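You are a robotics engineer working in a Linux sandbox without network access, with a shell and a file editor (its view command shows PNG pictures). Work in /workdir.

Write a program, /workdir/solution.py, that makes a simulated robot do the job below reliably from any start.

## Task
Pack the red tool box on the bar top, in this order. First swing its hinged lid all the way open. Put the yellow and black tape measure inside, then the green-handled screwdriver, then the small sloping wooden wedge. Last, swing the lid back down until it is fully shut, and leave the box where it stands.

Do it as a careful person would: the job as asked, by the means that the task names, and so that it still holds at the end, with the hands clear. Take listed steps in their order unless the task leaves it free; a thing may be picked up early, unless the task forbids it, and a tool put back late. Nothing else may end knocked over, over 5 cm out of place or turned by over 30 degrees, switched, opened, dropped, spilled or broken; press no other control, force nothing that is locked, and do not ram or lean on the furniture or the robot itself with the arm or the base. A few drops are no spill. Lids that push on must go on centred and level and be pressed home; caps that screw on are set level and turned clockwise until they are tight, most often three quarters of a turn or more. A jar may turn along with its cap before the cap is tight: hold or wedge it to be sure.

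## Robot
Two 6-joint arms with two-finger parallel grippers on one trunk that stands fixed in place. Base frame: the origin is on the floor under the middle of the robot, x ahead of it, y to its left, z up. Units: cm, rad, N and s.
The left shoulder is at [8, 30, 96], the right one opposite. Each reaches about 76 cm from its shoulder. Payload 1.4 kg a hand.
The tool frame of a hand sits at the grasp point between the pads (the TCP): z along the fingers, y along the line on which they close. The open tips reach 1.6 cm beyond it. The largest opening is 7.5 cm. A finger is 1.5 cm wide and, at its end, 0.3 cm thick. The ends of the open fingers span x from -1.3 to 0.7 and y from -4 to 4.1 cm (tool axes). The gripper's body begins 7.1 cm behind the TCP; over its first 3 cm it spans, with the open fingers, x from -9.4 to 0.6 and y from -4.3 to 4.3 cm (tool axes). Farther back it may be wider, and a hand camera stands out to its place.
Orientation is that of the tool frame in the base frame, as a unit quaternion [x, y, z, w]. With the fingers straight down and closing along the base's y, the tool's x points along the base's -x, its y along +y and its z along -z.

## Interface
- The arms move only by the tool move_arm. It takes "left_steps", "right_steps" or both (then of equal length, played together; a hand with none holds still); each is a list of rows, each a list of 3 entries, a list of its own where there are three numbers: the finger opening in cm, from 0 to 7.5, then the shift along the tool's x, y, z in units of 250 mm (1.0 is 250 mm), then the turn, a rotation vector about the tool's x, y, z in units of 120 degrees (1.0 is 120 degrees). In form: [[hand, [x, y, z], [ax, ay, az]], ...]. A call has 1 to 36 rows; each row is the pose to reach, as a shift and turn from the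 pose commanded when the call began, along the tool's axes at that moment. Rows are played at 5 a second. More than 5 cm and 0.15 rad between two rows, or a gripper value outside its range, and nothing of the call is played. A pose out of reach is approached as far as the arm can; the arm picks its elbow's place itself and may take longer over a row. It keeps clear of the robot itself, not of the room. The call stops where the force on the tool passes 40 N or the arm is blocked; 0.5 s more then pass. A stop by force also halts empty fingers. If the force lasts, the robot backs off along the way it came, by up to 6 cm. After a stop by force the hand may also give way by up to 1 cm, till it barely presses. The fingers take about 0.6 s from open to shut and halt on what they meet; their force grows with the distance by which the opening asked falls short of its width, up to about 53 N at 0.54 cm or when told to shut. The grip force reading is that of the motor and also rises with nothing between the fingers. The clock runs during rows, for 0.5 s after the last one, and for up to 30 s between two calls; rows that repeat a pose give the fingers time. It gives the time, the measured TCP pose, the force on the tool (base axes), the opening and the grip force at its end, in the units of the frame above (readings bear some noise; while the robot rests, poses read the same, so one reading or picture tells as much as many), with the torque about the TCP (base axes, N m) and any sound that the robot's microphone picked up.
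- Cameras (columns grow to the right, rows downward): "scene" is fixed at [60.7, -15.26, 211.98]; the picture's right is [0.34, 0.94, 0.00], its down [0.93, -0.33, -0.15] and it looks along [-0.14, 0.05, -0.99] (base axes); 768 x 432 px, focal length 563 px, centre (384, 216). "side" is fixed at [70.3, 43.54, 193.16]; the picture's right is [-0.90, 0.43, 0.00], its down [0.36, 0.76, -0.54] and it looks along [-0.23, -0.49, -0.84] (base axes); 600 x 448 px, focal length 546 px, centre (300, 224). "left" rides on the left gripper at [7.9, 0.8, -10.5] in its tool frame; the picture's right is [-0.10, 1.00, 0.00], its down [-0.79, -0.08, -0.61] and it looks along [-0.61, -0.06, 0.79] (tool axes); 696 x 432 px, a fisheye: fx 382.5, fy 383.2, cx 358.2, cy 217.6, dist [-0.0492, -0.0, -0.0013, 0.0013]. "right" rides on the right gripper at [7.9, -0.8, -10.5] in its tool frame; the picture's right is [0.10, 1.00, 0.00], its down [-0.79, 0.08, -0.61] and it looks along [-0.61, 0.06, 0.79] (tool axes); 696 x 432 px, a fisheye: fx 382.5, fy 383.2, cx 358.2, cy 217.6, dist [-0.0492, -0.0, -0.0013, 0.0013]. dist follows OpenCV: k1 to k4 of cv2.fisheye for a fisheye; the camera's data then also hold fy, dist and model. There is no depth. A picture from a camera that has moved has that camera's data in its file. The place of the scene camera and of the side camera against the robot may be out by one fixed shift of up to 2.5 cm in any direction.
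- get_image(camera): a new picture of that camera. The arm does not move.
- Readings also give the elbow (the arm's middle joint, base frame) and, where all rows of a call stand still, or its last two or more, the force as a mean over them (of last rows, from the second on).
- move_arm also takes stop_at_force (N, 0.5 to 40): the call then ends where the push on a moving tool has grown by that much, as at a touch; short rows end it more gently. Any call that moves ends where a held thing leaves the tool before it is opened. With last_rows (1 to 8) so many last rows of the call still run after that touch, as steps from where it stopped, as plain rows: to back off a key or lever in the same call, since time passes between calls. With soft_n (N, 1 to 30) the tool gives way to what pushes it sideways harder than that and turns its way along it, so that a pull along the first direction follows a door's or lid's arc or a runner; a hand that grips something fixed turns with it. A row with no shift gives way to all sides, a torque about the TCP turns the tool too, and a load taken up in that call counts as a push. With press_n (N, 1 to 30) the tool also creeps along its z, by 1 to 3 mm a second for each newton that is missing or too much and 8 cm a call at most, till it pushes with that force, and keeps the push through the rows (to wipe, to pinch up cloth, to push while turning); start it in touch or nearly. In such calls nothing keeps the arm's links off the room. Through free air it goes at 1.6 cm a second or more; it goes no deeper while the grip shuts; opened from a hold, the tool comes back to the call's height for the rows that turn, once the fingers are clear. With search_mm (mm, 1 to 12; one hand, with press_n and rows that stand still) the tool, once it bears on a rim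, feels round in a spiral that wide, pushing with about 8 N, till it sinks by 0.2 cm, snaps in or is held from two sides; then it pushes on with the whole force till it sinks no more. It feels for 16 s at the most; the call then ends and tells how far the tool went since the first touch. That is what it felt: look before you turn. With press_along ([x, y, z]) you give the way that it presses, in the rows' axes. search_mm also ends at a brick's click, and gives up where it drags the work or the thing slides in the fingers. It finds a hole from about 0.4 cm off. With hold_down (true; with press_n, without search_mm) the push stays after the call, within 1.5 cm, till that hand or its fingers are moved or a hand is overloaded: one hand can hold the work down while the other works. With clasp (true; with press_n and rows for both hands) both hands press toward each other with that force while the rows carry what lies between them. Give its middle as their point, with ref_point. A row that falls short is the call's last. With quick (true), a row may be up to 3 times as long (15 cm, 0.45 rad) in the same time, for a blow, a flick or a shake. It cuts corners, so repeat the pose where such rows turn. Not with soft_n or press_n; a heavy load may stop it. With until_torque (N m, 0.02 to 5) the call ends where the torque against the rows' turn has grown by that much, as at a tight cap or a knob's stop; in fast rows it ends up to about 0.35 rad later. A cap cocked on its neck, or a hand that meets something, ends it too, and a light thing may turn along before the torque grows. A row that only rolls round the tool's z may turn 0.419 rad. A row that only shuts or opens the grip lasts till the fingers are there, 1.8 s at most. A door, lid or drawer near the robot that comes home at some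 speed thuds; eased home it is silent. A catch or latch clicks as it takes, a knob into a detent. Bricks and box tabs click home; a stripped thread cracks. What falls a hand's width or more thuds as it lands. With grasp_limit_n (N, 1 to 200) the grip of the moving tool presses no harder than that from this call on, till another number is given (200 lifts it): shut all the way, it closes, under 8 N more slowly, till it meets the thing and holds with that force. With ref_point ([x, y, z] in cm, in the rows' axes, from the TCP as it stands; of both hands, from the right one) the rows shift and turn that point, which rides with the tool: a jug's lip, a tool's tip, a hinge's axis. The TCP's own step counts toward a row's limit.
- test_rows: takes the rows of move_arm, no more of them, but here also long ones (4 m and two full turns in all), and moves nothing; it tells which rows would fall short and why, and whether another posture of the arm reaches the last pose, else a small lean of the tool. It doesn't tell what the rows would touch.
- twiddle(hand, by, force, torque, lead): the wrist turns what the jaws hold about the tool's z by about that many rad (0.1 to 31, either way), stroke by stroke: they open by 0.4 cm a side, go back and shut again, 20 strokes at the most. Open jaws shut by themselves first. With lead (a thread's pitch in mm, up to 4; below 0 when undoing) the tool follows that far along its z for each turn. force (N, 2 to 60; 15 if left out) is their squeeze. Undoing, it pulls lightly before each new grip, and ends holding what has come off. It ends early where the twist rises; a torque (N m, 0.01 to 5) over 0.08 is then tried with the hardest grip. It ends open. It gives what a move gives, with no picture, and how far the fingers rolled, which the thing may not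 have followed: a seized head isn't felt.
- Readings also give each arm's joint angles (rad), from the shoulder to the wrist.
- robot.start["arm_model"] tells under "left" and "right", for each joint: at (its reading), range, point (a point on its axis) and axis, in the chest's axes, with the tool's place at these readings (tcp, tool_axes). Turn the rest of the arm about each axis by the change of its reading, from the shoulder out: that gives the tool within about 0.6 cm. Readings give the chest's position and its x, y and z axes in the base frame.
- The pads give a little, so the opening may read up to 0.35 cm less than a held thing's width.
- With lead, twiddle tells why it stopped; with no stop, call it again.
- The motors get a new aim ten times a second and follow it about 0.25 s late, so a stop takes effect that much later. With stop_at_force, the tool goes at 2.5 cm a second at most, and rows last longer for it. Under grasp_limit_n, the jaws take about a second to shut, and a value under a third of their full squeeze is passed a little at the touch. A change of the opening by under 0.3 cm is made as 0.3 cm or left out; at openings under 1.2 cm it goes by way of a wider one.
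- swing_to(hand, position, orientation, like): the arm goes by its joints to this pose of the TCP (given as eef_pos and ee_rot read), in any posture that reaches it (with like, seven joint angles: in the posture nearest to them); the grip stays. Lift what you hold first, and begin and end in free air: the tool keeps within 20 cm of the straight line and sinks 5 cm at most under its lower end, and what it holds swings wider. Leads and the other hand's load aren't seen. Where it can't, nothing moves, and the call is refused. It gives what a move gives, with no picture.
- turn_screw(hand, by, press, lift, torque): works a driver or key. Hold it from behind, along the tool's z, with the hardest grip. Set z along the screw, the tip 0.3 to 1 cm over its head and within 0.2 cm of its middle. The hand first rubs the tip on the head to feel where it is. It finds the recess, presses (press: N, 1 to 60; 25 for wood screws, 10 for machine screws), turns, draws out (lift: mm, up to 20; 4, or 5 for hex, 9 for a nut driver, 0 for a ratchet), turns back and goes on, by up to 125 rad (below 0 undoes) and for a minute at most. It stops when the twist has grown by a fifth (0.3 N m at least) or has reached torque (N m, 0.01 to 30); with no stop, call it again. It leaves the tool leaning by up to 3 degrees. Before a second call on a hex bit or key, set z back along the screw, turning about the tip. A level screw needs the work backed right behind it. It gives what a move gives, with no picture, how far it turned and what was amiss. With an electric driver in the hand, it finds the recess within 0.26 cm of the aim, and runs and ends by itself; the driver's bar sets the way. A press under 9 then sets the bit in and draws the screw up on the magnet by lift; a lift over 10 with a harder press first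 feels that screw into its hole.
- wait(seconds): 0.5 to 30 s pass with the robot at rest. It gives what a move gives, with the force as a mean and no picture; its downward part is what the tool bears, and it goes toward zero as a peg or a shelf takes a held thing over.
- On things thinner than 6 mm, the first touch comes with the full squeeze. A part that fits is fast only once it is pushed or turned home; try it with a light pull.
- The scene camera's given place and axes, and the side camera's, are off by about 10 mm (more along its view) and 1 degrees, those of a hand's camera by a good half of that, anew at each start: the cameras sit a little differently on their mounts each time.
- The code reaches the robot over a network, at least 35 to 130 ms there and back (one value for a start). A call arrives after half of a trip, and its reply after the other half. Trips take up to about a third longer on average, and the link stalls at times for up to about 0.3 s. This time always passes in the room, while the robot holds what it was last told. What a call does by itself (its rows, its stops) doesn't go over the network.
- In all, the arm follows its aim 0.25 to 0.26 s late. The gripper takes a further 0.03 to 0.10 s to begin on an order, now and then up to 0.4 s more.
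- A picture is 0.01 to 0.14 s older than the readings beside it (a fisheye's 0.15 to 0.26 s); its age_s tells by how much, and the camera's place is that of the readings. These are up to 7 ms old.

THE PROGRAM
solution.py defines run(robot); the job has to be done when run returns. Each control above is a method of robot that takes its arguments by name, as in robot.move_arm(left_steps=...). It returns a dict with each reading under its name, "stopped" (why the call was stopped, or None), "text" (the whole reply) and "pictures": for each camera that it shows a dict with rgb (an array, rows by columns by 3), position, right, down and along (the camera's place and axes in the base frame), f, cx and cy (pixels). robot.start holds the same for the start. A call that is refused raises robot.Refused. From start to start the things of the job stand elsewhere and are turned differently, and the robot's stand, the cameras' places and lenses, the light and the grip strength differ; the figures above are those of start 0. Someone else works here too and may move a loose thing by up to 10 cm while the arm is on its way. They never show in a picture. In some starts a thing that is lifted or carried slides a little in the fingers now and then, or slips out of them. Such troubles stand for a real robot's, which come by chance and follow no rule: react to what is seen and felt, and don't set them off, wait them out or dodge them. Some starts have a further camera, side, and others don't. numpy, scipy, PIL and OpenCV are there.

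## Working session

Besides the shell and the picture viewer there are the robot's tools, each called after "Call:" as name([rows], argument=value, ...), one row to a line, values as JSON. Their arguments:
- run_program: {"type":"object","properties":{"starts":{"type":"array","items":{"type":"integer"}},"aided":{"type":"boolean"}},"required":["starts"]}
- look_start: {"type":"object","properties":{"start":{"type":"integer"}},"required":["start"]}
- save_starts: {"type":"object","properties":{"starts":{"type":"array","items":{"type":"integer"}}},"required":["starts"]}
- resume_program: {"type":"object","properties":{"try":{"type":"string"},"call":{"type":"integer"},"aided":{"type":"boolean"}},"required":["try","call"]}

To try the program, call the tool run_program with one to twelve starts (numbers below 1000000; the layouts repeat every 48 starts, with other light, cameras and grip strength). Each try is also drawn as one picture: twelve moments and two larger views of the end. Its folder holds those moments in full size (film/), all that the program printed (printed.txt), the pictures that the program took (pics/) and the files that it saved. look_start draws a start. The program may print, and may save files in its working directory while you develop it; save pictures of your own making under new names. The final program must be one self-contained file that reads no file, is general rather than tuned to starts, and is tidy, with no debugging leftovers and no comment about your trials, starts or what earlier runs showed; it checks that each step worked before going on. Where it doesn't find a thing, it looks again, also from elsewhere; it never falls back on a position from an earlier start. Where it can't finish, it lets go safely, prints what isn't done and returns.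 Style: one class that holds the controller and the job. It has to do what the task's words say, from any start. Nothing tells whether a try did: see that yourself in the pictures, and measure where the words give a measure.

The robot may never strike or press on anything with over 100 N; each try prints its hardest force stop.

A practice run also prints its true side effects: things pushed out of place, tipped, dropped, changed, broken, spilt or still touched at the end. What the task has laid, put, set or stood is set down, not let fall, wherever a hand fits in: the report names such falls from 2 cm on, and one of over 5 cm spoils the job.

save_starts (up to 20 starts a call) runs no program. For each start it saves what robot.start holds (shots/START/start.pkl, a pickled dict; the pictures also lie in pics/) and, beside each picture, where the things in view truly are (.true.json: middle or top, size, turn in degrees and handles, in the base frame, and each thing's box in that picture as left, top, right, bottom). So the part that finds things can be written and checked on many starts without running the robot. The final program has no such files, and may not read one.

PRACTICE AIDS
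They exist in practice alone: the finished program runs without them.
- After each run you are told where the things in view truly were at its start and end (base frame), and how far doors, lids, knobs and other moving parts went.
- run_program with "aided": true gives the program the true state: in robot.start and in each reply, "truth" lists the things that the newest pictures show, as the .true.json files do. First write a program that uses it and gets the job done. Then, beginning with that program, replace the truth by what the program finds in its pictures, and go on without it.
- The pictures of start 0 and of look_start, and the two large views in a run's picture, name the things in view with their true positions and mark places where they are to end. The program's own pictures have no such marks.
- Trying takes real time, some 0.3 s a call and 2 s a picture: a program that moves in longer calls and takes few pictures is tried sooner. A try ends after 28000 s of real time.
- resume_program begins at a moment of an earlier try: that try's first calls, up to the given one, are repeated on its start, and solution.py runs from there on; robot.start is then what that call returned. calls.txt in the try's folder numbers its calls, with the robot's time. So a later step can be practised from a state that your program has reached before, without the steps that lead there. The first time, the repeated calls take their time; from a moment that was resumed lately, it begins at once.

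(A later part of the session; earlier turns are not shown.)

```bash
cd /workdir; cat src/a_head.py src/c_motion.py
```

```text
"""Packs the tool box: opens the lid, puts in tape measure, screwdriver and wedge, shuts the lid.

Lengths are in cm.  Poses are 4 x 4 matrices in the base frame; most helpers also take stacks of them.
The box frame has its origin under the middle of the box, x along the hinge and y toward the lid's lip.
"""
from types import SimpleNamespace as Record

import cv2
import numpy as np
from numpy import radians
from numpy.linalg import inv, norm
from scipy.optimize import least_squares
from scipy.spatial import ConvexHull
from scipy.spatial.transform import Rotation

# ---------------------------------------------------------------- geometry


def turn(axis, angle):
    """Rotation about the x (0), y (1) or z (2) axis."""
    angle = np.asarray(angle, float)
    pose = np.tile(np.eye(4), angle.shape + (1, 1))
    i, j = (axis + 1) % 3, (axis + 2) % 3
    pose[..., i, i] = pose[..., j, j] = np.cos(angle)
    pose[..., j, i] = np.sin(angle)
    pose[..., i, j] = -np.sin(angle)
    return pose


def shift(*offset):
    """Translation, given as one vector or as x, y and z."""
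    offset = np.asarray(offset[0]) if len(offset) == 1 else np.stack(np.broadcast_arrays(*offset), -1)
    pose = np.tile(np.eye(4), offset.shape[:-1] + (1, 1))
    pose[..., :3, 3] = offset
    return pose


def twist(vector):
    """Pose from a shift and a rotation vector."""
    vector = np.asarray(vector, float)
    pose = shift(vector[..., :3])
    pose[..., :3, :3] = Rotation.from_rotvec(vector[..., 3:6]).as_matrix()
    return pose


def untwist(pose):
    return np.concatenate([pose[..., :3, 3], Rotation.from_matrix(pose[..., :3, :3]).as_rotvec()], -1)


def aim(heading, tilt, roll=0):
    """Tool orientation: fingers tilted from straight down toward a heading, then rolled (degrees)."""
    return turn(2, radians(heading)) @ turn(1, np.pi - radians(tilt)) @ turn(2, radians(roll))


def carry(pose, points):
    """Points given in a pose's frame, in the frame outside it."""
    origin = pose[..., None, :3, 3] if pose.ndim > 2 else pose[:3, 3]
    return np.asarray(points, float) @ np.swapaxes(pose[..., :3, :3], -1, -2) + origin


def between(first, last, count):
    """Poses evenly along the straight way from one pose to another, without the first."""
    return first @ twist(np.linspace(0, 1, count + 1)[1:, None] * untwist(inv(first) @ last))


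def unit(vector):
    return vector / (norm(vector, axis=-1, keepdims=True) + 1e-12)


def grid(*axes):
    """All combinations of the values on the axes, one to a row."""
    return np.stack([axis.ravel() for axis in np.meshgrid(*axes, indexing="ij")], -1).astype(float)


def bound(pose, balls):
    """The block (pose, half sizes) around balls given as rows of x, y, z, radius."""
    low, high = (balls[:, :3] - balls[:, 3:]).min(0), (balls[:, :3] + balls[:, 3:]).max(0)
    return pose @ shift((low + high) / 2), (high - low) / 2


def distance(points, pose, half):
    """Signed distance from points to a block."""
    over = abs(carry(inv(pose), points)) - half
    deepest = np.maximum(np.maximum(over[..., 0], over[..., 1]), over[..., 2])
    over = np.maximum(over, 0)
    return np.sqrt(np.einsum("...i,...i", over, over)) + np.minimum(deepest, 0)


def climb(random, rate, samples, spread, rounds, keep=None, brood=12):
    """Improves rows of parameters, or the best few of them, by ever smaller random changes; the best come first.

    rate gives the costs of rows, and spread is the size of the first changes.  Returns the rows and their costs."""
    costs = rate(samples)
    order = np.argsort(costs)[:keep]
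    values, costs, strides = samples[order], costs[order], 0 * samples[order]
    for size in np.geomspace(1, 0.1, rounds):
        boldness, momentum = random.uniform(0, 1.4, (2, brood, len(values), 1))
        tries = values + size * boldness * spread * random.normal(size=(brood, *values.shape)) + momentum * strides
        rated = rate(tries.reshape(-1, values.shape[1])).reshape(brood, -1)
        strides = (tries[rated.argmin(0), np.arange(len(values))] - values) * (rated.min(0) < costs)[:, None]
        values, costs = values + strides, np.minimum(costs, rated.min(0))
    return values[np.argsort(costs)], np.sort(costs)


def short(value, enough):
    """By how much a value falls short."""
    return np.maximum(enough - value, 0)


# ---------------------------------------------------------------- the arms

LOWEST = np.array([-2.583, -1.536, 0.035, -1.536, 0.035, -2.059])
HIGHEST = np.array([3.019, 2.059, 3.054, 1.536, 3.107, 2.059])
FREE_LOW = LOWEST + [0.05, 0.05, 0.52, 0.05, 0.2, 0.05]      # short of a stretched elbow or a folded wrist
FREE_HIGH = HIGHEST - [0.05, 0.05, 0.1, 0.05, 0.2, 0.05]
FRICTION = np.array([4, 10, 5, 6, 6, 5]) * 1e-3              # rad by which each joint trails its command
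STIFFNESS = np.array([80, 80, 80, 10, 10, 10]) * 100         # N cm per rad
MOST_BIAS = np.array([0.03, 0.05, 0.05, 0.14, 0.14, 0.06])   # rad that a command may add against sag
WIDE = 7.5                                                   # the largest opening
TIP = 1.6                                                    # from the TCP to the fingertips


def chain(side, q):
    """Frames of upper arm, forearm, wrist and tool; side is 1 for the right arm and -1 for the left."""
    upper = shift(6, -30 * side, 96) @ turn(2, side * q[..., 0]) @ shift(2, 0, 0) @ turn(1, q[..., 1])
    fore = upper @ shift(0, 0, 26.4) @ turn(1, q[..., 2] - np.pi / 2)
    wrist = fore @ shift(24.5, 0, 6) @ turn(1, q[..., 3])
    flange = wrist @ shift(7.4, 0, 0) @ turn(2, side * (np.pi / 2 - q[..., 4])) @ turn(0, side * q[..., 5])
    return upper, fore, wrist, flange @ (shift(16.63, 0, -4.4) @ turn(1, np.pi / 2))


def unchain(side, tool):
    """Joint angles that give a tool pose; the farther it is out of reach, the more the elbow overstretches."""
    centre = tool[..., :3, 3] - 16.63 * tool[..., :3, 2] - 4.4 * tool[..., :3, 0] - [6, -30 * side, 96]
    yaw = np.arctan2(centre[..., 1], centre[..., 0])
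    flange = turn(2, -yaw) @ tool @ turn(1, -np.pi / 2)
    swing = np.arcsin(np.clip(flange[..., 1, 0], -1, 1))
    pitch = np.arctan2(-flange[..., 2, 0], flange[..., 0, 0])
    rest = turn(2, -swing) @ turn(1, -pitch) @ flange
    out = np.hypot(centre[..., 0], centre[..., 1]) - 2 - 7.4 * np.cos(pitch)
    up = centre[..., 2] + 7.4 * np.sin(pitch)
    upper, fore = 26.4, np.hypot(24.5, 6)
    cosine = (out ** 2 + up ** 2 - upper ** 2 - fore ** 2) / (2 * upper * fore)
    bend = np.arccos(np.clip(cosine, -1, 1))
    shoulder = np.arctan2(out, up) - np.arctan2(fore * np.sin(bend), upper + fore * np.cos(bend))
    elbow = bend + np.arctan2(6, 24.5)
    return np.stack([side * yaw, shoulder, elbow - np.maximum(cosine - 1, 0), pitch - shoulder - elbow + np.pi / 2,
                     np.pi / 2 - side * swing, side * np.arctan2(rest[..., 2, 1], rest[..., 1, 1])], -1)


def arm_balls(opening):
    """The arm's bulk as (link, balls); the last two entries are the fingers and their ends."""
    def pair(*balls):
        return [[x, way * (opening / 2 + y), z, radius] for x, y, z, radius in balls for way in (1, -1)]

    parts = [(0, [[0, 0, z, 4] for z in (12, 19, 26.4)]),
             (1, [[x, 0, 6, 3.4] for x in (4, 9, 14, 19, 24.5)]),
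             (2, [[3, 0, 3, 3.2], [7.4, 0, 6.3, 4]]),
             (3, [[-4.4, 0, z, 3.2] for z in (-11, -15, -19)]),
             (3, [[8.8, 0, -11.7, 2]] + [[x, 0, -12, 1] for x in (0.5, 3, 5.5)]),
             (3, [[x, y, -8.3, 1.5] for x in (-0.7, -4.4, -8.1) for y in (-3.3, 0, 3.3)]),
             (3, pair((-0.5, 0.6, -4, 1.1), (-0.6, 0.9, -6, 1.2), (-3.2, 0.7, -4.3, 1.2), (-5.8, 0.9, -5.8, 1.1),
                      (-8.4, 0.9, -6.6, 1))),
             (3, pair((0.35, 0.15, 1.25, 0.35), (-0.4, 0.15, 1.25, 0.35), (-0.2, 0.2, -0.3, 0.8), (-0.7, 0.4, -2, 1.1)))]
    return [(link, np.array(balls, float)) for link, balls in parts]


# ---------------------------------------------------------------- pictures


def camera_pose(picture):
    axes = np.array([picture["right"], picture["down"], picture["along"]], float).T
    return twist(np.r_[picture["position"], Rotation.from_matrix(axes).as_rotvec()])


def fisheye(picture, angle):
    """Distance from the picture's middle, in focal lengths, of a ray at this angle from the axis."""
    return angle * (1 + sum(k * angle ** (2 * i + 2) for i, k in enumerate(picture["dist"])))


def rays(picture, pixels):
    """Directions, in the camera's frame, in which pixels look."""
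    flat = (np.asarray(pixels) + 0.5 - [picture["cx"], picture["cy"]]) / [picture["f"], picture.get("fy", picture["f"])]
    radius = norm(flat, axis=-1, keepdims=True)
    angle = np.arctan(radius)
    if picture.get("model") == "fisheye":
        table = np.linspace(0, 1.6, 400)
        angle = np.interp(radius, fisheye(picture, table), table)
    return np.concatenate([unit(flat) * np.sin(angle), np.cos(angle)], -1)


def project(picture, points):
    """Pixels at which points in the camera's frame appear."""
    angle = np.minimum(np.arctan2(norm(points[..., :2], axis=-1, keepdims=True), points[..., 2:]), 1.5)
    radius = fisheye(picture, angle) if picture.get("model") == "fisheye" else np.tan(angle)
    return (unit(points[..., :2]) * radius * [picture["f"], picture.get("fy", picture["f"])]
            + [picture["cx"] - 0.5, picture["cy"] - 0.5])


def solid(points):
    """The convex body around points: its corners, faces, and edges with the two faces that meet there."""
    hull = ConvexHull(points, qhull_options="QJ Pp")
    edges = np.array([(face, other, *np.delete(hull.simplices[face], k))
                      for face, others in enumerate(hull.neighbors) for k, other in enumerate(others) if face < other])
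    return Record(corners=hull.points, faces=hull.equations, planes=np.unique(hull.equations.round(3), axis=0),
                  sides=edges[:, :2], edges=hull.points[edges[:, 2:]])


def rim(body, pose):
    """The edges of a body's silhouette, in its own frame, when it has this pose in a camera's frame."""
    facing = body.faces @ inv(pose)[:, 3] > 0
    return body.edges[facing[body.sides[:, 0]] != facing[body.sides[:, 1]]]


def paint(picture, body, pose, margin=0):
    """The mask that a body with this pose in the camera's frame covers, with so many more pixels on each side."""
    mask = np.zeros(np.add(picture["rgb"].shape[:2], 2 * margin), "u1")
    middle = project(picture, carry(pose, body.corners.mean(0)))
    for first, last in carry(pose, rim(body, pose)):
        fan = np.vstack([project(picture, np.linspace(first, last, 2 + int(norm(last - first) / 2))), middle]) + margin
        cv2.fillPoly(mask, [(np.clip(fan, -4000, 4000) * 16).astype("i4")], 1, shift=4)
    return mask > 0


def sample(image, pixels):
    """An image's values at pixels; beyond its border, those on the border."""
    pixels = np.clip(pixels.round(), 0, np.array(image.shape[::-1]) - 1).astype(int)
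    return image[pixels[..., 1], pixels[..., 0]]


def nearness(body, poses, directions):
    """One over the distance at which rays meet a body, for a stack of its poses in the camera's frame; else 0."""
    planes = body.planes @ inv(poses)
    slopes, front = -planes[..., :3] / planes[..., 3:], planes[..., 3:] > 0
    directions = np.c_[directions, np.ones(len(directions))].T.astype("f4")
    entries = (np.concatenate([slopes * front, ~front], -1).astype("f4") @ directions).min(-2)
    exits = (np.concatenate([slopes * ~front, 0 * front], -1).astype("f4") @ directions).max(-2)
    return entries * (entries > exits)


def swell(mask, pixels):
    return cv2.distanceTransform((~mask).astype("u1"), cv2.DIST_L2, 5) < pixels + 0.5


def opened(mask, pixels):
    """A mask without its specks and thin lines."""
    return cv2.morphologyEx(mask.astype("u1"), cv2.MORPH_OPEN, np.ones((pixels, pixels))) > 0


class Packer:
    """Controls both arms and does the job."""

    def __init__(self, robot):
        self.robot = robot
        self.random = np.random.default_rng(0)
        self.left, self.right = self.arms = [self.new_arm("left", -1), self.new_arm("right", 1)]
        self.note(robot.start)
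        for arm in self.arms:
            arm.lens = robot.start["pictures"][arm.name]
            arm.mount = arm.stated_mount = inv(self.tool(arm)) @ camera_pose(arm.lens)
        self.box = None
        self.lid = 0.0
        self.things = new_things()
        self.fixed = {name: None for name in robot.start["pictures"] if name not in ("left", "right")}

    @staticmethod
    def new_arm(name, side):
        return Record(name=name, side=side, offsets=np.zeros(6), base=np.zeros(3), opening=WIDE, held=None,
                      force=np.zeros(3), views=[], brightest=0)

    # ------------------------------------------------------------ where the arms are

    def note(self, reply):
        for arm in self.arms:
            arm.q = np.delete(reply[arm.name + "_joint angles"], 2)
            arm.width = reply[arm.name + "_gripper_width"]

    def links(self, arm, q):
        return [shift(arm.base) @ frame for frame in chain(arm.side, q + arm.offsets)]

    def tool(self, arm, q=None):
        return self.links(arm, arm.q if q is None else q)[3]

    def joints(self, arm, pose):
        return unchain(arm.side, shift(-arm.base) @ pose) - arm.offsets

    @staticmethod
    def slack(arm, q):
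        """How far joint angles are from the ends of their ranges; negative if they are beyond.

        The elbow's last part counts for less, as it gains little reach."""
        room = np.minimum(q + np.minimum(arm.offsets, 0) - FREE_LOW, FREE_HIGH - q - np.maximum(arm.offsets, 0))
        return np.minimum(room.min(-1), np.maximum(0.42 * (q[..., 2] - FREE_LOW[2]), 0))

    def blocks(self, arm):
        """What an arm has to keep clear of, as (name, pose, half sizes)."""
        other = self.right if arm is self.left else self.left
        frames = self.links(other, other.q)
        blocks = [("trunk", shift(-2, 0, 130), (5, 5, 45))]
        for link, balls in arm_balls(other.opening):
            blocks.append(("arm", *bound(frames[link], balls + [0, 0, 0, 1.5])))
        if self.box is not None:
            blocks += [("box", self.box @ shift(middle), half) for middle, half in WALLS]
            blocks += [("lid", self.box @ swung(self.lid) @ shift(middle), half) for middle, half in LID_BLOCKS]
        for thing in self.things:
            if thing.pose is not None and thing is not arm.held:
                blocks += [("packed" if thing.packed else thing.name, thing.pose @ shift(middle), half)
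                           for middle, half in thing.blocks + thing.spare]
        return blocks

    def room(self, arm, q, opening=None, load=None, touch=(), ignore=()):
        """Clearances at a stack of joint angles: of everything, and of fingertips and load from the top alone.

        load is a thing with its poses in the hand; the fingers may meet the blocks named in touch."""
        frames = self.links(arm, q)
        parts = arm_balls(arm.opening if opening is None else opening)
        if load or arm.held:
            thing, in_hand = load or (arm.held, arm.held.in_hand)
            frames.append(frames[3] @ in_hand)
            parts.append((4, thing.balls))
        starts = np.cumsum([0] + [len(balls) for _, balls in parts])
        hand, fingers, ends = starts[3], starts[6], starts[7]
        points = np.concatenate([carry(frames[link], balls[:, :3]) for link, balls in parts], 1)
        radii = np.concatenate([balls[:, 3] for _, balls in parts])
        heights = points[..., 2] - radii - TOP
        own = distance(points[:, hand:], frames[0] @ shift(0, 0, 8), (4, 4.5, 20)) - radii[hand:]
        clear = np.minimum(heights[:, :ends].min(1), own.min(1))
        middles, spans = points.mean(0), radii + norm(points - points.mean(0), axis=-1).max(0)
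        for name, pose, half in self.blocks(arm):
            near = (distance(middles, pose, half) - spans < 6) & (name not in ignore)
            near[fingers:] &= name not in touch
            if near.any():
                gaps = (distance(points[:, near], pose, half) - radii[near]).min(1)
                clear = np.minimum(clear, 1 + 2 * gaps if name == "packed" else gaps)
        return np.minimum(clear, 6), heights[:, ends:].min(1)

    # ------------------------------------------------------------ moving

    def restart(self, arm):
        """Makes the pose where the arm is its commanded one, so that rows count from a known pose."""
        pose = chain(arm.side, np.clip(arm.q, LOWEST + 0.02, HIGHEST - 0.02))[3]
        try:
            self.note(self.robot.swing_to(hand=arm.name, position=pose[:3, 3].tolist(),
                                          orientation=Rotation.from_matrix(pose[:3, :3]).as_quat().tolist(),
                                          like=np.insert(arm.q, 2, 0).tolist()))
        except self.robot.Refused:
            pass
        arm.sent, arm.goal, arm.command = pose, arm.q, unchain(arm.side, pose)
        arm.bias, arm.way = np.zeros(6), np.zeros(6)

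    def play(self, arm, path, pace=4.0, forces=None, rest=1):
        """Moves through a list of joint angles, by at most pace cm a row; tells whether nothing stopped it.

        The commands lead the angles by the joints' friction, by the sag learned so far, and by their give under
        the forces that the TCP is to bear; the last of these forces is kept up afterwards."""
        path = np.atleast_2d(path)
        forces = np.broadcast_to(arm.force if forces is None else forces, (len(path), 3))
        places = self.tool(arm, path[:, None] + 1e-4 * np.eye(7)[:, 1:])[..., :3, 3]
        loads = np.einsum("njk,nk->nj", places[:, 1:] - places[:, :1], forces) / 1e-4 / STIFFNESS
        arm.force = forces[-1]
        leads = []
        for before, after in zip(np.vstack([arm.goal, path[:-1]]), path):
            arm.way = np.where(abs(after - before) > 1e-3, np.sign(after - before), arm.way)
            leads.append(FRICTION * arm.way)
        commands = np.vstack([arm.command, np.clip(path + leads + arm.bias + loads, LOWEST + 0.01, HIGHEST - 0.01)])
        commands[:, 2] = np.maximum(commands[:, 2], 0.35)
        fine = np.vstack([commands[0]] + [np.linspace(a, b, 2 + int(abs(b - a).max() / 0.03))[1:]
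                                          for a, b in zip(commands, commands[1:])])
        poses = chain(arm.side, fine)[3]
        steps = untwist(inv(poses[:-1]) @ poses[1:])
        efforts = np.r_[0, np.cumsum(np.max([norm(steps[:, :3], axis=1) / pace + 1e-9,
                                             norm(steps[:, 3:], axis=1) / min(0.135, 0.05 * pace),
                                             abs(np.diff(fine, axis=0)).max(1) / 0.15], 0))]
        count = int(np.ceil(efforts[-1]))
        speeds = np.minimum(1, 0.4 * np.minimum(np.arange(count + 2) + 1, count + 2 - np.arange(count + 2)))
        marks = np.cumsum(speeds if count > 1 else [1.0])
        rows = np.stack([np.interp(marks / marks[-1] * efforts[-1], efforts, joint) for joint in fine.T], -1)
        poses = chain(arm.side, np.vstack([rows] + [rows[-1]] * rest))[3]
        for chunk in np.array_split(poses, int(np.ceil(len(poses) / 36))):
            steps = untwist(inv(arm.sent) @ chunk)
            reply = self.robot.move_arm(**{arm.name + "_steps": [
                [float(arm.opening), (step[:3] / 25).tolist(), (step[3:] / radians(120)).tolist()] for step in steps]})
            self.note(reply)
            arm.sent = chunk[-1]
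            if reply["stopped"] or any("out of reach" in key for key in reply):
                self.restart(arm)
                return False
        arm.goal, arm.command = path[-1], commands[-1]
        return True

    def settle(self, arm, within=0.2, tries=5):
        """Corrects the command until the TCP is within so many cm (along each tool axis) of its goal."""
        for _ in range(tries):
            miss = untwist(inv(self.tool(arm)) @ self.tool(arm, arm.goal))
            if (abs(miss[:3]) < within).all() and norm(miss[3:]) < 0.03:
                return True
            error = arm.goal - arm.q
            error[abs(error) < [0.0012, 0.002, 0.002, 0.003, 0.003, 0.005]] = 0
            arm.bias = np.clip(arm.bias + np.where(error * arm.way < 0, 0.4, 0.9) * error, -MOST_BIAS, MOST_BIAS)
            arm.way = np.where(error == 0, arm.way, np.sign(error))
            if not self.play(arm, arm.goal, rest=0):
                break
        return False

    def grip(self, arm, opening, gently=False):
        for step in [(arm.width + opening) / 2, opening] if gently and abs(opening - arm.width) > 0.85 else [opening]:
            arm.opening = step
            self.play(arm, arm.goal, rest=3)

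    def line(self, arm, first, last):
        """Joint angles along the straight way between two poses, or None if the arm can't follow it."""
        step = untwist(inv(first) @ last)
        q = self.joints(arm, between(first, last, 1 + int(norm(step[:3]) + 12 * norm(step[3:]))))
        return q if self.slack(arm, q).min() > -0.04 else None

    def slide(self, arm, pose, pace=1.5, forces=None):
        path = self.line(arm, self.tool(arm, arm.goal), pose)
        return path is not None and self.play(arm, path, pace, forces)

    def shaft(self, arm, pose, rise, opening):
        """Joint angles that lead from a pose up by so many cm, at first in the fingers' plane; or None."""
        shares = np.linspace(0, 1, 11)[:, None]

        def ways(values):
            bends = (values[:, None, :6] * shares + values[:, None, 6:] * shares ** 2).reshape(-1, 6)
            bends[:, 2] = np.tile(rise * shares[:, 0], len(values))
            return shift(pose[:3, 3]) @ twist(bends) @ shift(-pose[:3, 3]) @ pose

        def rate(values):
            poses = ways(values)
            q = self.joints(arm, poses)
            clear, heights = self.room(arm, q, opening)
            aside = untwist(inv(pose) @ poses).reshape(len(values), -1, 6)[:, int(np.ceil(25 / rise))]
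            costs = self.tightness(self.slack(arm, q), clear, heights - min(heights[0], 0)).reshape(len(values), -1)
            return costs.mean(1) + costs.max(1) + norm(aside * [0.1, 2, 0, 6, 1, 6], axis=1) + 0.1 * norm(values / spread, axis=1)

        spread = np.tile([2, 2, 1, 0.1, 0.1, 0.1], 2) * rise / 8
        samples = spread * self.random.normal(size=(300, 12)) * np.linspace(0, 1.5, 300)[:, None]
        q = self.joints(arm, ways(climb(self.random, rate, samples, 0.6 * spread, 14, 4)[0][:1]))
        clear = self.room(arm, q, opening)[0]
        return q if self.slack(arm, q).min() > -0.03 and clear.min() > min(0.6, clear[0] - 0.2) else None

    def rise(self, arm, height, forces=None):
        """Takes the hand up from where it is; tells whether it got there."""
        path = self.shaft(arm, self.tool(arm, arm.goal), height, arm.width)
        return path is not None and self.play(arm, path, 1.2, forces, rest=2)

    @staticmethod
    def tightness(slack, clear, heights):
        """A cost for having little to spare in the joints' ranges and in room; it soars where they fail."""
        return (5 * short(slack, 0.12) + 0.4 * short(clear, 2.8) ** 2
                + 150 * short(slack, 0.02) + 10 * short(clear, 1) + 10 * short(heights, -0.3))

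    def route(self, arm, goal, margin=3.5):
        """A smooth way to the goal's joint angles that keeps clear of everything, or None.

        What is held stays low and over the bar top."""
        def curve(knots, count):
            t = np.linspace(0, 1, count)[:, None]
            return ([1, 4, 6, 4, 1] * t ** np.arange(5) * (1 - t) ** np.arange(4, -1, -1)) @ knots

        def rate(paths):
            flat = paths.reshape(-1, 6)
            clear = np.minimum(*self.room(arm, flat)).reshape(paths.shape[:2])
            places = self.tool(arm, flat)[:, :3, 3].reshape(len(paths), -1, 3)
            strides = norm(np.diff(places, axis=1), axis=-1) + 10 * norm(np.diff(paths, axis=1), axis=-1)
            strain = np.maximum(margin - clear, 0) ** 2 + 100 * np.maximum(-self.slack(arm, paths), 0)
            if arm.held:
                strain += np.maximum(self.edge() + 5 - places[..., 0], 0) + 0.03 * (places[..., 2] - TOP)
            return (strides * (1 + strain[:, 1:] + strain[:, :-1])).sum(1), clear.min(1)

        straight = np.linspace(arm.goal, goal, 5)
        ends = rate(straight[None, [0, 4]])[1][0]
        needed = min(2.0, 0.7 * ends, ends - 0.3)
        if not arm.held and rate(curve(straight, 40)[None])[1][0] > min(margin, ends - 0.05):
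            return curve(straight, 40)
        for boldness in (0.25, 0.5, 0.8):
            best, mean, spread = straight, straight, boldness * np.array([0, 1, 1, 1, 0])[:, None] * np.ones(6)
            for _ in range(14):
                knots = np.concatenate([[best], mean + spread * self.random.normal(size=(60, 5, 6))])
                elite = knots[np.argsort(rate(curve(knots, 20))[0])[:8]]
                best, mean, spread = elite[0], elite.mean(0), 0.5 * spread + 0.5 * elite.std(0)
            path = curve(best, 80)
            if rate(path[None])[1][0] > needed and self.slack(arm, path[8:-8]).min() > -0.045:
                return path
        return None

    def travel(self, arm, goal, margin=3.5):
        path = self.route(arm, goal, margin) if self.slack(arm, goal) > -0.04 else None
        return path is not None and self.play(arm, path, 2.5 if arm.held else 4.0, rest=2)

    def park(self, arm):
        """Draws the arm back to its side, from where its camera overlooks that part of the top."""
        goal = self.joints(arm, shift(29, -35 * arm.side, 111) @ aim(0, 27))
        if abs(goal - arm.goal).max() > 0.1:
            self.travel(arm, goal)
            arm.bias = np.zeros(6)
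        if arm.opening < WIDE:
            self.grip(arm, WIDE)

    def edge(self):
        """The top reaches at least as near to the robot as the box that stands on it."""
        return carry(self.box, BODY.corners)[:, 0].min()

    def viewpoints(self, arm, points, reach, margin=3.5, steep=20):
        """Joint angles from which the hand's camera sees points from about that far, with their merits."""
        count = 4000
        middle = points.mean(0)
        bearing = np.degrees(np.arctan2(middle[1] + 30 * arm.side, middle[0] - 6))
        heading, dip, roll = self.random.uniform([bearing - 60, steep, -80], [bearing + 60, 85, 80], (count, 3)).T
        cameras = (shift(middle) @ aim(heading, 90 - dip, roll + 90) @ turn(0, -0.25)
                   @ shift(self.random.uniform(0.8, 1.25, (count, 1)) * reach * [0, np.sin(0.25), -np.cos(0.25)]))
        q = self.joints(arm, cameras @ inv(arm.mount))
        possible = self.slack(arm, q) > 0.05
        if possible.any():
            possible[possible] = np.minimum(*self.room(arm, q[possible])) > margin
        q, cameras = q[possible], cameras[possible]
        return q, cameras, ~sample(swell(self.blind(arm), 12), project(arm.lens, carry(inv(cameras), points)))

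    def blind(self, arm):
        """The pixels of a hand's camera that show nothing of the room: fingers, gripper and borders."""
        mask = np.ones(arm.lens["rgb"].shape[:2], bool)
        mask[3:-70, 3:-3] = False
        mask |= rays(arm.lens, np.indices(mask.shape)[::-1].transpose(1, 2, 0))[..., 2] < np.cos(1.0)
        for way in (1, -1):
            for part in FINGER:
                mask |= paint(arm.lens, part, inv(arm.mount) @ np.diag([1.0, way, 1, 1]) @ shift(0, arm.width / 2, 0))
        return mask
```

```bash
cd /workdir; cat src/f_lid.py src/h_job.py
```

```text
    # ------------------------------------------------------------ the lid
    # The left hand lifts it ajar by its lip; from there on the right hand has its end between the fingers.

    def hook(self, facing, angle, out, below=0.0):
        """The left tool's pose when its lower fingertip is so far out from the box's front, under the lip."""
        lip = (swung(angle) @ [0, 10.45, 12.6, 1])[..., :3]
        tip = shift(0.2, -np.sign(facing[2, 1]) * WIDE / 2, TIP)
        return self.box @ shift(lip) @ shift(0, out, -below) @ facing @ inv(tip)

    def cage(self, seat, angle, depth):
        """The right tool's pose when the lid's near end lies so deep between its fingers."""
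        return self.box @ swung(angle) @ seat @ shift(0, 0, depth)

    def choose(self, arm, options, poses, checked):
        """The option whose poses the arm reaches with most to spare; the first few must be clear of things."""
        def merit(option):
            q = self.joints(arm, poses(option[0]))
            slack = self.slack(arm, q).min()
            clear = self.room(arm, q[:checked], touch=("lid", "box"))[0].min() if slack > -0.04 else 0
            return min(slack, 0.2) + 0.1 * min(clear, 2.5) - option[1] if clear > 0.5 else -np.inf

        best = max(options, key=merit)
        if merit(best) == -np.inf:
            raise RuntimeError("the lid is out of reach")
        return best[0]

    def choose_facing(self):
        options = [(aim(slant - 90, tilt, roll), 0.003 * abs(slant) + 0.004 * (88 - tilt))
                   for slant, tilt, roll in grid(range(-40, 41, 5), (88, 80), (90, -90))]
        return self.choose(self.left, options, lambda facing: np.array(
            [self.hook(facing, angle, out, 1) for angle, out in ((0, 5), (0, 0), (AJAR, 5), (AJAR + 4, -1))]), 3)

    def choose_seat(self):
        options = [(shift(-20.3, HINGE[1] + radius, 15.35) @ aim(slant, 90, -90), 0.002 * abs(slant) + 0.01 * abs(radius - 16))
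                   for radius, slant in grid((13, 14.5, 16, 17.5), range(-45, 46, 5))]
        steps = [(AJAR, -5), (AJAR, 2), (FULLY_OPEN, -5)] + [(angle, 2) for angle in range(AJAR - 4, FULLY_OPEN + 9, 8)]
        return self.choose(self.right, options, lambda seat: np.array([self.cage(seat, *step) for step in steps]), 1)

    def swing(self, arm, poses, angles, radius, pace):
        """Moves through poses while bearing the lid at these angles, so far from its hinge."""
        q = self.joints(arm, poses)
        lifts = LID_MOMENT * np.sin(radians(LID_BALANCE - angles)) / radius
        forces = lifts[:, None] * (self.box @ swung(angles))[:, :3, 2]
        self.lid = angles[-1]
        return self.slack(arm, q).min() > -0.05 and self.play(arm, q, pace, forces, rest=2)

    def swing_hook(self, facing, first, last):
        angles = np.linspace(first, last, 12)
        return self.swing(self.left, self.hook(facing, angles, np.interp(angles, (4, 10), (0.2, -1))), angles, 21.5, 1.0)

    def swing_cage(self, seat, first, last):
        angles = np.linspace(first, last, 2 + int(abs(last - first) / 3))
        return self.swing(self.right, self.cage(seat, angles, 2), angles, seat[1, 3] - HINGE[1], 1.4)

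    def lift_lip(self, facing, angle, deeper=0.0):
        """Puts the left fingertip under the lip and raises the lid to an angle."""
        arm = self.left
        if not self.travel(arm, self.joints(arm, self.hook(facing, self.lid, 5, 1.2))):
            return False
        self.follow_box(self.look(arm))
        start, out = max(self.lid, 0), 0.2 - deeper if self.lid < 5 else -1
        for gap in (1.8, 0.6, 0):
            if not self.slide(arm, self.hook(facing, start, out + gap, 1.2), 1.0):
                return False
            self.settle(arm, 0.15 if gap and start < 5 else 0.5)
        return self.swing_hook(facing, start, angle)

    def lower_lip(self, facing):
        """Eases the lid home.  The fingertip must pass outside the rim, so it steps outward till it gets by."""
        arm, outs = self.left, (0.2, 0.7, 1.0, 1.3, 1.7)
        self.swing_hook(facing, max(self.lid, 5), 4)
        for inner, outer in zip(outs, outs[1:]):
            for out in (inner, outer):
                self.slide(arm, self.hook(facing, 3.5, out), 0.6)
            self.slide(arm, self.hook(facing, 0, outer, 1.5), 0.4, np.zeros(3))
            if self.tool(arm)[2, 3] - self.tool(arm, arm.goal)[2, 3] < 0.9:
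                break
        self.lid = 0.0

    def leave_lip(self):
        start = self.tool(self.left, self.left.goal)
        for out in (1, 6):
            self.slide(self.left, shift(out * self.box[:3, 1] - [0, 0, 0.7]) @ start, 1.2, np.zeros(3))
        self.park(self.left)

    def enter_cage(self, seat):
        """Slides the right fingers round the lid's end, where the hand's camera shows it."""
        arm = self.right
        for _ in range(2):
            if not (self.follow_box(self.look(arm), [1]) and self.lid > 9
                    and self.slide(arm, self.cage(seat, self.lid, -4))):
                return False
            self.settle(arm, 0.25)
        if not self.slide(arm, self.cage(seat, self.lid, 2), 1.2):
            return False
        self.grip(arm, 6.5, gently=True)
        return True

    def leave_cage(self, seat):
        arm = self.right
        arm.force = np.zeros(3)
        self.grip(arm, WIDE, gently=True)
        self.follow_box(self.look(arm))
        for depth in (2, -5):
            self.slide(arm, self.cage(seat, self.lid, depth), 1.2)
        self.park(arm)

    def open_lid(self):
        for attempt in range(5):
            shut, seat = self.lid < 9, self.choose_seat()
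            ready = self.travel(self.right, self.joints(self.right, self.cage(seat, max(self.lid, AJAR), -5)))
            facing = self.choose_facing() if shut else None
            if ready and shut:
                ready = self.lift_lip(facing, AJAR, 0.15 * attempt)
            caged = ready and self.enter_cage(seat) and self.swing_cage(seat, self.lid, min(self.lid + 5, FULLY_OPEN))
            if shut:
                if not caged and self.lid > 2:
                    self.lower_lip(facing)
                self.leave_lip()
            if caged:
                self.swing_cage(seat, self.lid, FULLY_OPEN + 1)
                self.lid = FULLY_OPEN
                self.leave_cage(seat)
            self.park(self.right)
            self.check_box()
            if self.lid > FULLY_OPEN - 3:
                return
        raise RuntimeError("the lid didn't open")

    def shut_lid(self):
        for _ in range(4):
            self.check_box()
            if self.lid < 2:
                return
            seat = self.choose_seat()
            if (self.travel(self.right, self.joints(self.right, self.cage(seat, self.lid, -5))) and self.enter_cage(seat)
                    and self.swing_cage(seat, self.lid, AJAR)):
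                facing = self.choose_facing()
                hooked = self.lift_lip(facing, AJAR + 3)
                if not hooked:
                    self.leave_lip()
                    self.swing_cage(seat, self.lid, 3)
                self.leave_cage(seat)
                if hooked:
                    self.lower_lip(facing)
                    self.leave_lip()
            self.park(self.right)
        raise RuntimeError("the lid didn't shut")

    # ------------------------------------------------------------ handling the things

    def confirm(self, arm, thing):
        """Looks at a thing again; tells whether it is still about where it was taken to be."""
        before = thing.pose
        return any(self.sight(self.look(arm), thing) for _ in range(2)) and apart(thing, before, thing.pose) < 3

    def drag(self, arm, thing, drag):
        """Draws a thing over the top with both fingertips pressed on it."""
        start, move = inv(thing.pose) @ drag.starts[0], drag.moves[0]
        self.grip(arm, drag.opening)
        if self.travel(arm, self.joints(arm, shift(0, 0, 4) @ thing.pose @ start)) and self.confirm(arm, thing):
            start = thing.pose @ start
            self.slide(arm, shift(0, 0, 1.5) @ start)
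            self.settle(arm, 0.3)
            if self.slide(arm, start, 0.7, [0, 0, -PRESS]):
                self.slide(arm, move @ start, 0.9, PRESS * (0.5 * unit(move[:3, 3]) - [0, 0, 1]))
                thing.pose = move @ thing.pose
            self.rise(arm, 5, np.zeros(3))
        self.grip(arm, WIDE)

    def pick(self, arm, thing, hold):
        """Takes a thing off the top, aiming by the hand's camera; tells whether the hand has it."""
        grasp, over = inv(thing.pose) @ hold.tools[0], hold.over[0]
        play = min((hold.opening - hold.width) / 5, 0.3)
        self.grip(arm, hold.opening)
        if not (self.travel(arm, self.joints(arm, thing.pose @ grasp @ shift(0, 0, -over - 2))) and self.confirm(arm, thing)):
            return False
        for _ in range(4):
            self.slide(arm, thing.pose @ grasp @ shift(0, 0, -over))
            self.settle(arm, [0.25, play, 0.25], 8)
            if not self.confirm(arm, thing):
                return False
            if abs((inv(self.tool(arm)) @ thing.pose @ grasp)[1, 3]) < 1.2 * play:
                break
        target = thing.pose @ grasp
        if all(self.slide(arm, pose, 0.9) and norm((self.tool(arm) - pose)[:3, 3]) < 0.9
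               for pose in (target @ shift(0, 0, -max(over - 2.5, 0)), target)):
            self.settle(arm, [0.4, 1, 0.2], 2)
            self.grip(arm, 0)
            if abs(arm.width - hold.width) < 0.9:
                arm.held, thing.in_hand, thing.carried = thing, hold.holds[0], True
                if self.rise(arm, 5, [0, 0, thing.weight]) and self.holds(arm):
                    return True
        self.release(arm, hold.opening)
        self.slide(arm, target @ shift(0, 0, -over - 2))
        return False

    @staticmethod
    def holds(arm):
        """Whether the shut fingers still have something between them."""
        return arm.width > 1

    def release(self, arm, opening):
        arm.force = np.zeros(3)
        if arm.held:
            arm.held.pose, arm.held = self.tool(arm) @ arm.held.in_hand, None
        self.grip(arm, opening, gently=True)

    def put(self, arm, opening, spot, extra=None):
        """Sets what the hand holds down in the box, or at a spot on the top; tells whether it has left the hand."""
        thing = arm.held
        for _ in range(4):
            tools = self.landings(arm, thing, thing.in_hand[None], opening, 24, spot, extra).tools
            shafts = (self.shaft(arm, tool, 6 if spot is not None else RIM + 2.5, opening) for tool in tools[:6])
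            path = next((shaft for shaft in shafts
                         if shaft is not None and self.travel(arm, shaft[-1], 3) or not self.holds(arm)), None)
            if self.holds(arm) and path is not None and self.lower(arm, path):
                self.let_go(arm, path, opening)
                thing.packed = spot is None
                return True
            if not self.holds(arm):
                self.release(arm, WIDE)
                return True
        return False

    def lower(self, arm, path):
        """Goes down a shaft until what the hand holds rests; comes back up if something is in the way."""
        self.settle(arm, 0.4, 2)
        if self.play(arm, path[:1:-1], 1.3, rest=2) and self.holds(arm):
            self.settle(arm, 0.3, 3)
            self.slide(arm, shift(0, 0, -0.2) @ self.tool(arm, path[0]), 0.7, np.zeros(3))
            return True
        self.play(arm, path[np.argmin(norm(path - arm.q, axis=1)):], 1.3, rest=2)
        return False

    def let_go(self, arm, path, opening):
        """Opens the hand at the foot of a shaft and comes up.

        What barely fits between the fingers may jam and come along, so they feel for it once they should be over it."""
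        thing, width = arm.held, arm.width
        self.release(arm, opening)
        top = carry(thing.pose, thing.corners)[:, 2].max() - TOP
        over = min((self.room(arm, path)[1] < top + 0.3).sum(), len(path) - 1)
        for roll in (0.1, -0.1, 0.15) if opening == WIDE else ():
            self.play(arm, path[1:over + 1], 1.3, rest=2)
            self.grip(arm, width - 1.5)
            if arm.width < width - 0.8:
                self.play(arm, path[over:], 1.3, rest=2)
                return
            self.play(arm, path[over::-1], 1.0)
            self.grip(arm, WIDE)
            for angle in (roll, -roll / 3, 0):
                self.slide(arm, self.tool(arm, path[0]) @ turn(2, angle))
        self.play(arm, path, 1.3, rest=2)

    def pack(self, thing):
        for _ in range(18):
            self.locate(thing)
            if thing.packed:
                return
            move = self.plan(thing)
            self.park(self.left if move.arm is self.right else self.right)
            if move.hold is None:
                self.drag(move.arm, thing, move.drag)
                continue
            origin, foresight = level(thing.pose), self.foresight(thing) if move.spot is None else None
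            if self.pick(move.arm, thing, move.hold) and not (self.put(move.arm, move.hold.parting, move.spot, foresight)
                                                              or self.put(move.arm, move.hold.parting, origin)):
                raise RuntimeError(f"no place was found for the {thing.name}")
        raise RuntimeError(f"the {thing.name} couldn't be brought into the box")

    # ------------------------------------------------------------ the job

    def clear(self):
        """Opens both hands, low over the top if they hold something, and draws them back."""
        for arm in self.arms:
            if arm.held:
                while lowest(self.tool(arm) @ arm.held.in_hand, arm.held) > TOP + 1 and self.room(arm, arm.q[None])[0] > 1:
                    if not self.slide(arm, shift(0, 0, -1) @ self.tool(arm, arm.goal)):
                        break
                self.release(arm, WIDE)
                self.slide(arm, shift(0, 0, 6) @ self.tool(arm, arm.goal))
            self.park(arm)

    def run(self):
        steps = [("open the lid", lambda: (self.survey(), self.open_lid()))]
        steps += [(f"put in the {thing.name}", lambda thing=thing: self.pack(thing)) for thing in self.things]
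        steps.append(("shut the lid", self.shut_lid))
        try:
            while steps:
                steps[0][1]()
                self.clear()
                steps.pop(0)
            print("Done: the box is packed and shut.")
        except (RuntimeError, self.robot.Refused) as trouble:
            self.clear()
            print(f"Not done, as {trouble}:", ", ".join(name for name, _ in steps))


def run(robot):
    Packer(robot).run()
```

```bash
cd /workdir; cat src/g_plan.py
```

```text
    # ------------------------------------------------------------ planning the way of a thing
    # A grasp is a row of pitch (degrees), flip (0 or 1), place along the thing and two skews (each -1 to 1).

    def some_grasps(self, count):
        grasps = self.random.uniform([-55, 0, -1, -1, -1], [55, 2, 1, 1, 1], (count, 5))
        grasps[:, 1] //= 1
        return grasps

    @staticmethod
    def grasping(thing, grasps):
        """For grasps of a thing as it lies: the tool's poses, how far it backs off to be over the thing, how awkward
        they are, and the thing's pose in the hand once the fingers have set it straight."""
        point, leeway, axis, width, play = min(thing.grips, key=lambda grip: grip[3] + 20 * abs(thing.pose[2, :3] @ grip[2]))
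        across, opening = thing.pose[:3, :3] @ axis, min(width + 2.3, WIDE)
        pitch, flip, along, yaw, roll = np.clip(grasps, [-55, 0, -1, -1, -1], [55, 1, 1, 1, 1]).T
        points = point + np.outer(leeway * along, [1, 0, 0])
        straight = shift(carry(thing.pose, points)) @ turn(2, np.arctan2(-across[0], across[1]))
        facing = aim(0, pitch, 180 * flip)
        tools = straight @ turn(2, radians(play * yaw)) @ turn(0, radians(play * roll / 2)) @ facing
        ends = carry(tools, grid((-0.4, 0.7), (-opening / 2, opening / 2), (TIP,)))[..., 2].min(1)
        lifts = short(ends, lowest(thing.pose, thing) + 0.25)
        raised = shift(0, 0, lifts / tools[:, 2, 2])
        return Record(tools=tools @ raised, holds=inv(straight @ facing @ raised) @ thing.pose, width=width, opening=opening,
                      parting=min(width + 1.3, WIDE),
                      over=(carry(thing.pose, thing.corners)[:, 2].max() + 0.6 - ends - lifts) / -tools[:, 2, 2],
                      costs=(pitch / 70) ** 2 + play * (0.05 * abs(yaw) + 0.06 * abs(roll)) + 0.3 * along ** 2)

    def strain(self, arm, tools, approaches, load=None, **conditions):
        """How tight it is for an arm at tool poses and on the approach to them."""
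        q = np.array([self.joints(arm, poses) for poses in (tools, approaches)])
        slack = self.slack(arm, q).min(0)
        clear, heights, able = np.zeros(len(tools)), np.zeros(len(tools)), slack > -0.15
        if able.any():
            rooms = [self.room(arm, angles[able], load=load and (load[0], load[1][able]), **conditions) for angles in q]
            clear[able], heights[able] = np.min(rooms, 0)
        return self.tightness(slack, np.maximum(clear, -3), heights) + 40 * ~able

    def taking(self, arm, thing, grasps, moves=np.eye(4)):
        """The costs of grasps where a thing lies, or after moves of it over the top."""
        hold = self.grasping(thing, grasps)
        tools, gaps = moves @ hold.tools, []
        parts = [balls for _, balls in arm_balls(hold.opening)]
        for balls, blocks in ((np.vstack(parts[3:6]), thing.blocks), (np.vstack(parts[3:]), thing.spare)):
            points = carry(inv(thing.pose) @ hold.tools, balls[:, :3])
            gaps += [(distance(points, shift(middle), half) - balls[:, 3]).min(1) for middle, half in blocks]
        return (hold.costs + self.tightness(1, np.min(gaps, 0) + 0.5, 1)
                + self.strain(arm, tools, tools @ shift(0, 0, -hold.over - 2), opening=hold.opening, ignore=("arm", thing.name)))

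    def landings(self, arm, thing, holds, opening, tries, spot=None, extra=None, loyalty=0.0):
        """Ways to set a thing down in the box, or at a spot on the top, so many for each of some holds, the best first.

        extra gives further costs for the thing's poses; loyalty keeps the ways apart, each near where it began."""
        frame, floor = (level(self.box), self.box[2, 3] + FLOOR) if spot is None else (spot, TOP)
        lying = inv(level(thing.pose)) @ thing.pose
        ends = grid((-0.4, 0.7), (-opening / 2, opening / 2), (TIP,))

        def place(values):
            x, y, yaw, tilt_x, tilt_y, lift, number = values.T[:7]
            poses = frame @ shift(x, y, 0) @ turn(2, yaw) @ turn(0, tilt_x) @ turn(1, tilt_y) @ lying
            tools = poses @ inv(holds)[number.astype(int)]
            raised = shift(0, 0, floor + short(-lift, 0) - np.minimum(lowest(poses, thing), carry(tools, ends)[..., 2].min(1)))
            return raised @ poses, raised @ tools

        def rate(values):
            poses, tools = place(values)
            drops = short(lying[2, 3] - lowest(lying, thing) + floor, poses[:, 2, 3])
            costs = (drops + 2 * short(1.2, drops) + 10 * short(3, drops) + norm(values[:, 3:5] * thing.tippy, axis=1)
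                     + 8 * (opening == WIDE) * abs(tools[:, 2, 1]))
            if spot is None:
                costs += 10 * short([18, 8.4], abs(carry(inv(self.box) @ poses, thing.balls[:, :3])[..., :2]).max(1)).sum(1)
            else:
                costs += norm(values[:, :3] * [1, 1, 10], axis=1)
            return costs + self.strain(arm, tools, shift(0, 0, 3) @ tools, (thing, holds[values[:, 6].astype(int)]),
                                       opening=opening, ignore=("arm", thing.name))

        def full_rate(values):
            return (rate(values) + loyalty * norm(values[:, :2] - values[:, 7:], axis=1)
                    + (extra(place(values)[0]) if extra else 0))

        span = np.array([16, 7, np.pi, 0.4, 0.4, 1, 0]) if spot is None else np.array([1, 1, 0.1, 0.3, 0.3, 0.5, 0])
        samples = self.random.uniform(-span, span, (len(holds), 250 * tries, 7))
        samples[..., 6] = np.arange(len(holds))[:, None]
        best = np.argsort(rate(samples.reshape(-1, 7)).reshape(len(holds), -1))[:, :tries, None]
        samples = np.take_along_axis(samples, best, 1).reshape(-1, 7)
        values = climb(self.random, full_rate, np.c_[samples, samples[:, :2]],
                       np.r_[np.minimum(span, [2, 1.5, 0.3, 0.15, 0.15, 0.6, 0]), 0, 0], 20, brood=10)[0]
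        poses, tools = place(values)
        return Record(poses=poses, tools=tools, numbers=values[:, 6].astype(int), costs=rate(values))

    def stowing(self, arm, thing):
        """A function that gives, for grasps, the cost of setting a thing down in the box with them."""
        hold, table = self.grasping(thing, PLAIN_GRASPS), np.full(len(PLAIN_GRASPS), 99.0)
        landings = self.landings(arm, thing, hold.holds, hold.parting, 5)
        np.minimum.at(table, landings.numbers, landings.costs)
        return lambda grasps: np.where(grasps[:, 1], *[np.interp(grasps[:, 0], PLAIN_GRASPS[::2, 0], table[flip::2]) for flip in (1, 0)])

    def foresight(self, thing):
        """A function that gives, for poses of a thing in the box, what it then costs to set down the later things."""
        pools = []
        for later in self.things[[other.name for other in self.things].index(thing.name) + 1:]:
            later, balls, costs = Record(**{**vars(later), "pose": shift(0, 0, TOP)}), [], []
            hold = self.grasping(later, PLAIN_GRASPS[abs(PLAIN_GRASPS[:, 0]) > 10])
            hand = np.vstack([part for _, part in arm_balls(hold.parting)[4:]])
            for arm in self.arms:
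                found = self.landings(arm, later, hold.holds, hold.parting, 6, loyalty=0.5)
                balls.append(np.concatenate([carry(found.tools, hand[:, :3]), carry(found.poses, later.balls[:, :3])], 1))
                costs.append(found.costs)
            best = np.argsort(np.concatenate(costs))[:50]
            pools.append((np.concatenate(balls)[best], np.r_[hand[:, 3], later.balls[:, 3]], np.concatenate(costs)[best]))

        def rate(poses):
            total = 0
            for points, radii, costs in pools:
                gaps = np.min([distance(points.reshape(-1, 3), poses @ shift(middle), half) for middle, half in thing.blocks], 0)
                costs = costs + 3 * short((gaps.reshape(len(poses), len(costs), -1) - radii).min(2), 0.6)
                total -= np.log(np.exp(-1.5 * costs).sum(1) + 1e-30) / 1.5
            return total

        return rate

    def vacancy(self, thing):
        """A function that gives, for moves of a thing over the top, how much room it then has.

        Room counts from all that doesn't look like bare top; the edge and what is known may be somewhat nearer."""
        corner = np.array([self.edge() - 5, self.box[1, 3] - 55, TOP])
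        cells = corner + grid(range(45), range(125), (0,))
        others = [(pose, half) for name, pose, half in self.blocks(self.left) if name not in ("arm", "trunk", "lid", thing.name)]
        others.append((self.box, (20, 10, 9)))
        bare = np.min([distance(cells, *block) for block in others + [bound(thing.pose, thing.balls)]], 0) < 6
        bare |= cells[:, 0] < self.edge() + 2
        for view in self.left.views + self.right.views:
            taken = opened(np.any(list(vars(view.masks).values()), 0), 5) | view.hidden
            bare |= ~sample(taken, project(view.picture, carry(inv(self.tool(view.arm, view.q) @ view.arm.mount), cells)))
        bare = bare.reshape(45, 125)
        bare[-1], bare[:, [0, -1]] = False, False
        gaps = cv2.distanceTransform(bare.astype("u1"), cv2.DIST_L2, 5) - cv2.distanceTransform((~bare).astype("u1"), cv2.DIST_L2, 5)

        def rate(moves):
            points = carry(moves @ thing.pose, thing.balls[:, :3])
            rooms = [sample(gaps, (points - corner)[..., 1::-1])] + [2 + distance(points, *block) for block in others]
            return np.minimum((np.min(rooms, 0) - thing.balls[:, 3]).min(1), 1.5 * ((moves @ thing.pose)[:, 0, 3] - self.edge() - 2))

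        return rate

    def dragging(self, arm, thing, drags):
        """For drags with both fingertips pressed on a thing: the tool's first poses, the opening, the costs and the moves.

        A drag is a row of the way along x and y, and of the fingers' heading and tilt (degrees)."""
        x, y, heading, tilt = np.clip(drags, [-20, -20, -360, -55], [20, 20, 360, 55]).T
        point, _, _, width, _ = thing.grips[0]
        moves, opening, middle = shift(x, y, 0), 0.6 * width, carry(thing.pose, point)
        faces = solid(carry(thing.pose, thing.corners)).faces
        faces = faces[faces[:, 2] > 0.1]
        top = middle - [0, 0, (faces @ [*middle, 1] / faces[:, 2]).max()]
        starts = shift(top - 0.4 * unit(moves[:, :3, 3])) @ aim(heading, tilt) @ shift(-0.2, 0, -TIP)
        costs = sum(self.strain(arm, tools, shift(0, 0, 4) @ tools, opening=opening, ignore=("arm", thing.name))
                    for tools in (starts, moves @ starts))
        return Record(starts=starts, opening=opening, moves=moves, costs=0.4 * costs + 0.08 * np.hypot(x, y) + (tilt / 45) ** 2)

    def plan(self, thing):
        """The next move for a thing: into the box, or else to a spot from which that goes better."""
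        stowing = {arm.name: self.stowing(arm, thing) for arm in self.arms}
        sway, here = np.array([10, 0, 0.4, 0.4, 0.4]), inv(level(thing.pose))

        def finish(arm, grasps, moves=np.eye(4)):
            return self.taking(arm, thing, grasps, moves) + stowing[arm.name](grasps)

        def best(rate, samples, spread, rounds):
            values, costs = climb(self.random, rate, samples, spread, rounds, 2 * rounds, 10)
            return values[:1], costs[0]

        def direct(arm):
            grasp, cost = best(lambda grasps: finish(arm, grasps), self.some_grasps(500), sway, 10)
            return Record(cost=cost, arm=arm, hold=self.grasping(thing, grasp), spot=None)

        def relay(arm, second, takes):
            def spots(values):
                return shift(values[:, 0], values[:, 1], TOP) @ turn(2, values[:, 2])

            def rate(values):
                moves = spots(values) @ here
                return (0.5 * self.taking(arm, thing, values[:, 3:8]) + 0.5 * self.taking(arm, thing, values[:, 3:8] * [1, 1, 1, 0, 0], moves)
                        + finish(second, values[:, 8:], moves) + crowding(moves))

            places = self.random.uniform([self.edge() + 3, self.box[1, 3] - 45, 0], [self.edge() + 25, self.box[1, 3] + 50, 7], (30000, 3))
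            places = places[vacancy(spots(places) @ here) > 2.4][:8000]
            values, cost = best(rate, np.c_[places, self.random.choice(takes, len(places)), self.some_grasps(len(places))],
                                np.r_[2, 2, 0.2, sway, sway], 20)
            return Record(cost=cost + 2, arm=arm, hold=self.grasping(thing, values[:, 3:8]), spot=spots(values)[0])

        def drag(arm):
            def rate(values):
                drags, grasps = self.dragging(arm, thing, values[:, :4]), values[:, 4:]
                later = np.min([self.taking(taker, thing, grasps, drags.moves) + np.minimum(stowing[taker.name](grasps), 6)
                                for taker in self.arms], 0)
                ways = [vacancy(shift(share * drags.moves[:, :3, 3])) for share in (0, 0.25, 0.5, 0.75)]
                return drags.costs + later + crowding(drags.moves) + 10 * short(np.min(ways, 0), min(ways[0][0], 2.6))

            samples = self.random.uniform([-16, -14, -180, -55], [6, 14, 180, 55], (5000, 4))
            values, cost = best(rate, np.c_[samples, self.some_grasps(5000)], np.r_[2, 2, 12, 8, sway], 20)
            return Record(cost=cost + 2.5, arm=arm, hold=None, drag=self.dragging(arm, thing, values[:, :4]))

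        def crowding(moves):
            room = vacancy(moves)
            return 0.3 * short(room, 4.5) ** 2 + 30 * short(room, 2.6)

        options = [direct(arm) for arm in self.arms]
        if min(option.cost for option in options) > 4.5:
            vacancy, easiest = self.vacancy(thing), np.inf
            for arm in self.arms:
                takes, costs = climb(self.random, lambda grasps: self.taking(arm, thing, grasps), self.some_grasps(600), sway / 2, 4, 100, 4)
                easiest = min(easiest, costs[0])
                if costs[0] < 10:
                    options += [relay(arm, second, takes[costs < costs[0] + 3]) for second in self.arms
                                if stowing[second.name](self.some_grasps(200)).min() < 10]
            if min(option.cost for option in options) > (7.5 if easiest > 2.5 else 25):
                options += [drag(arm) for arm in self.arms]
        self.options = options, locals().get("easiest")
        move = min(options, key=lambda option: option.cost)
        if move.cost > 45:
            raise RuntimeError(f"the {thing.name} is out of reach")
        return move
```

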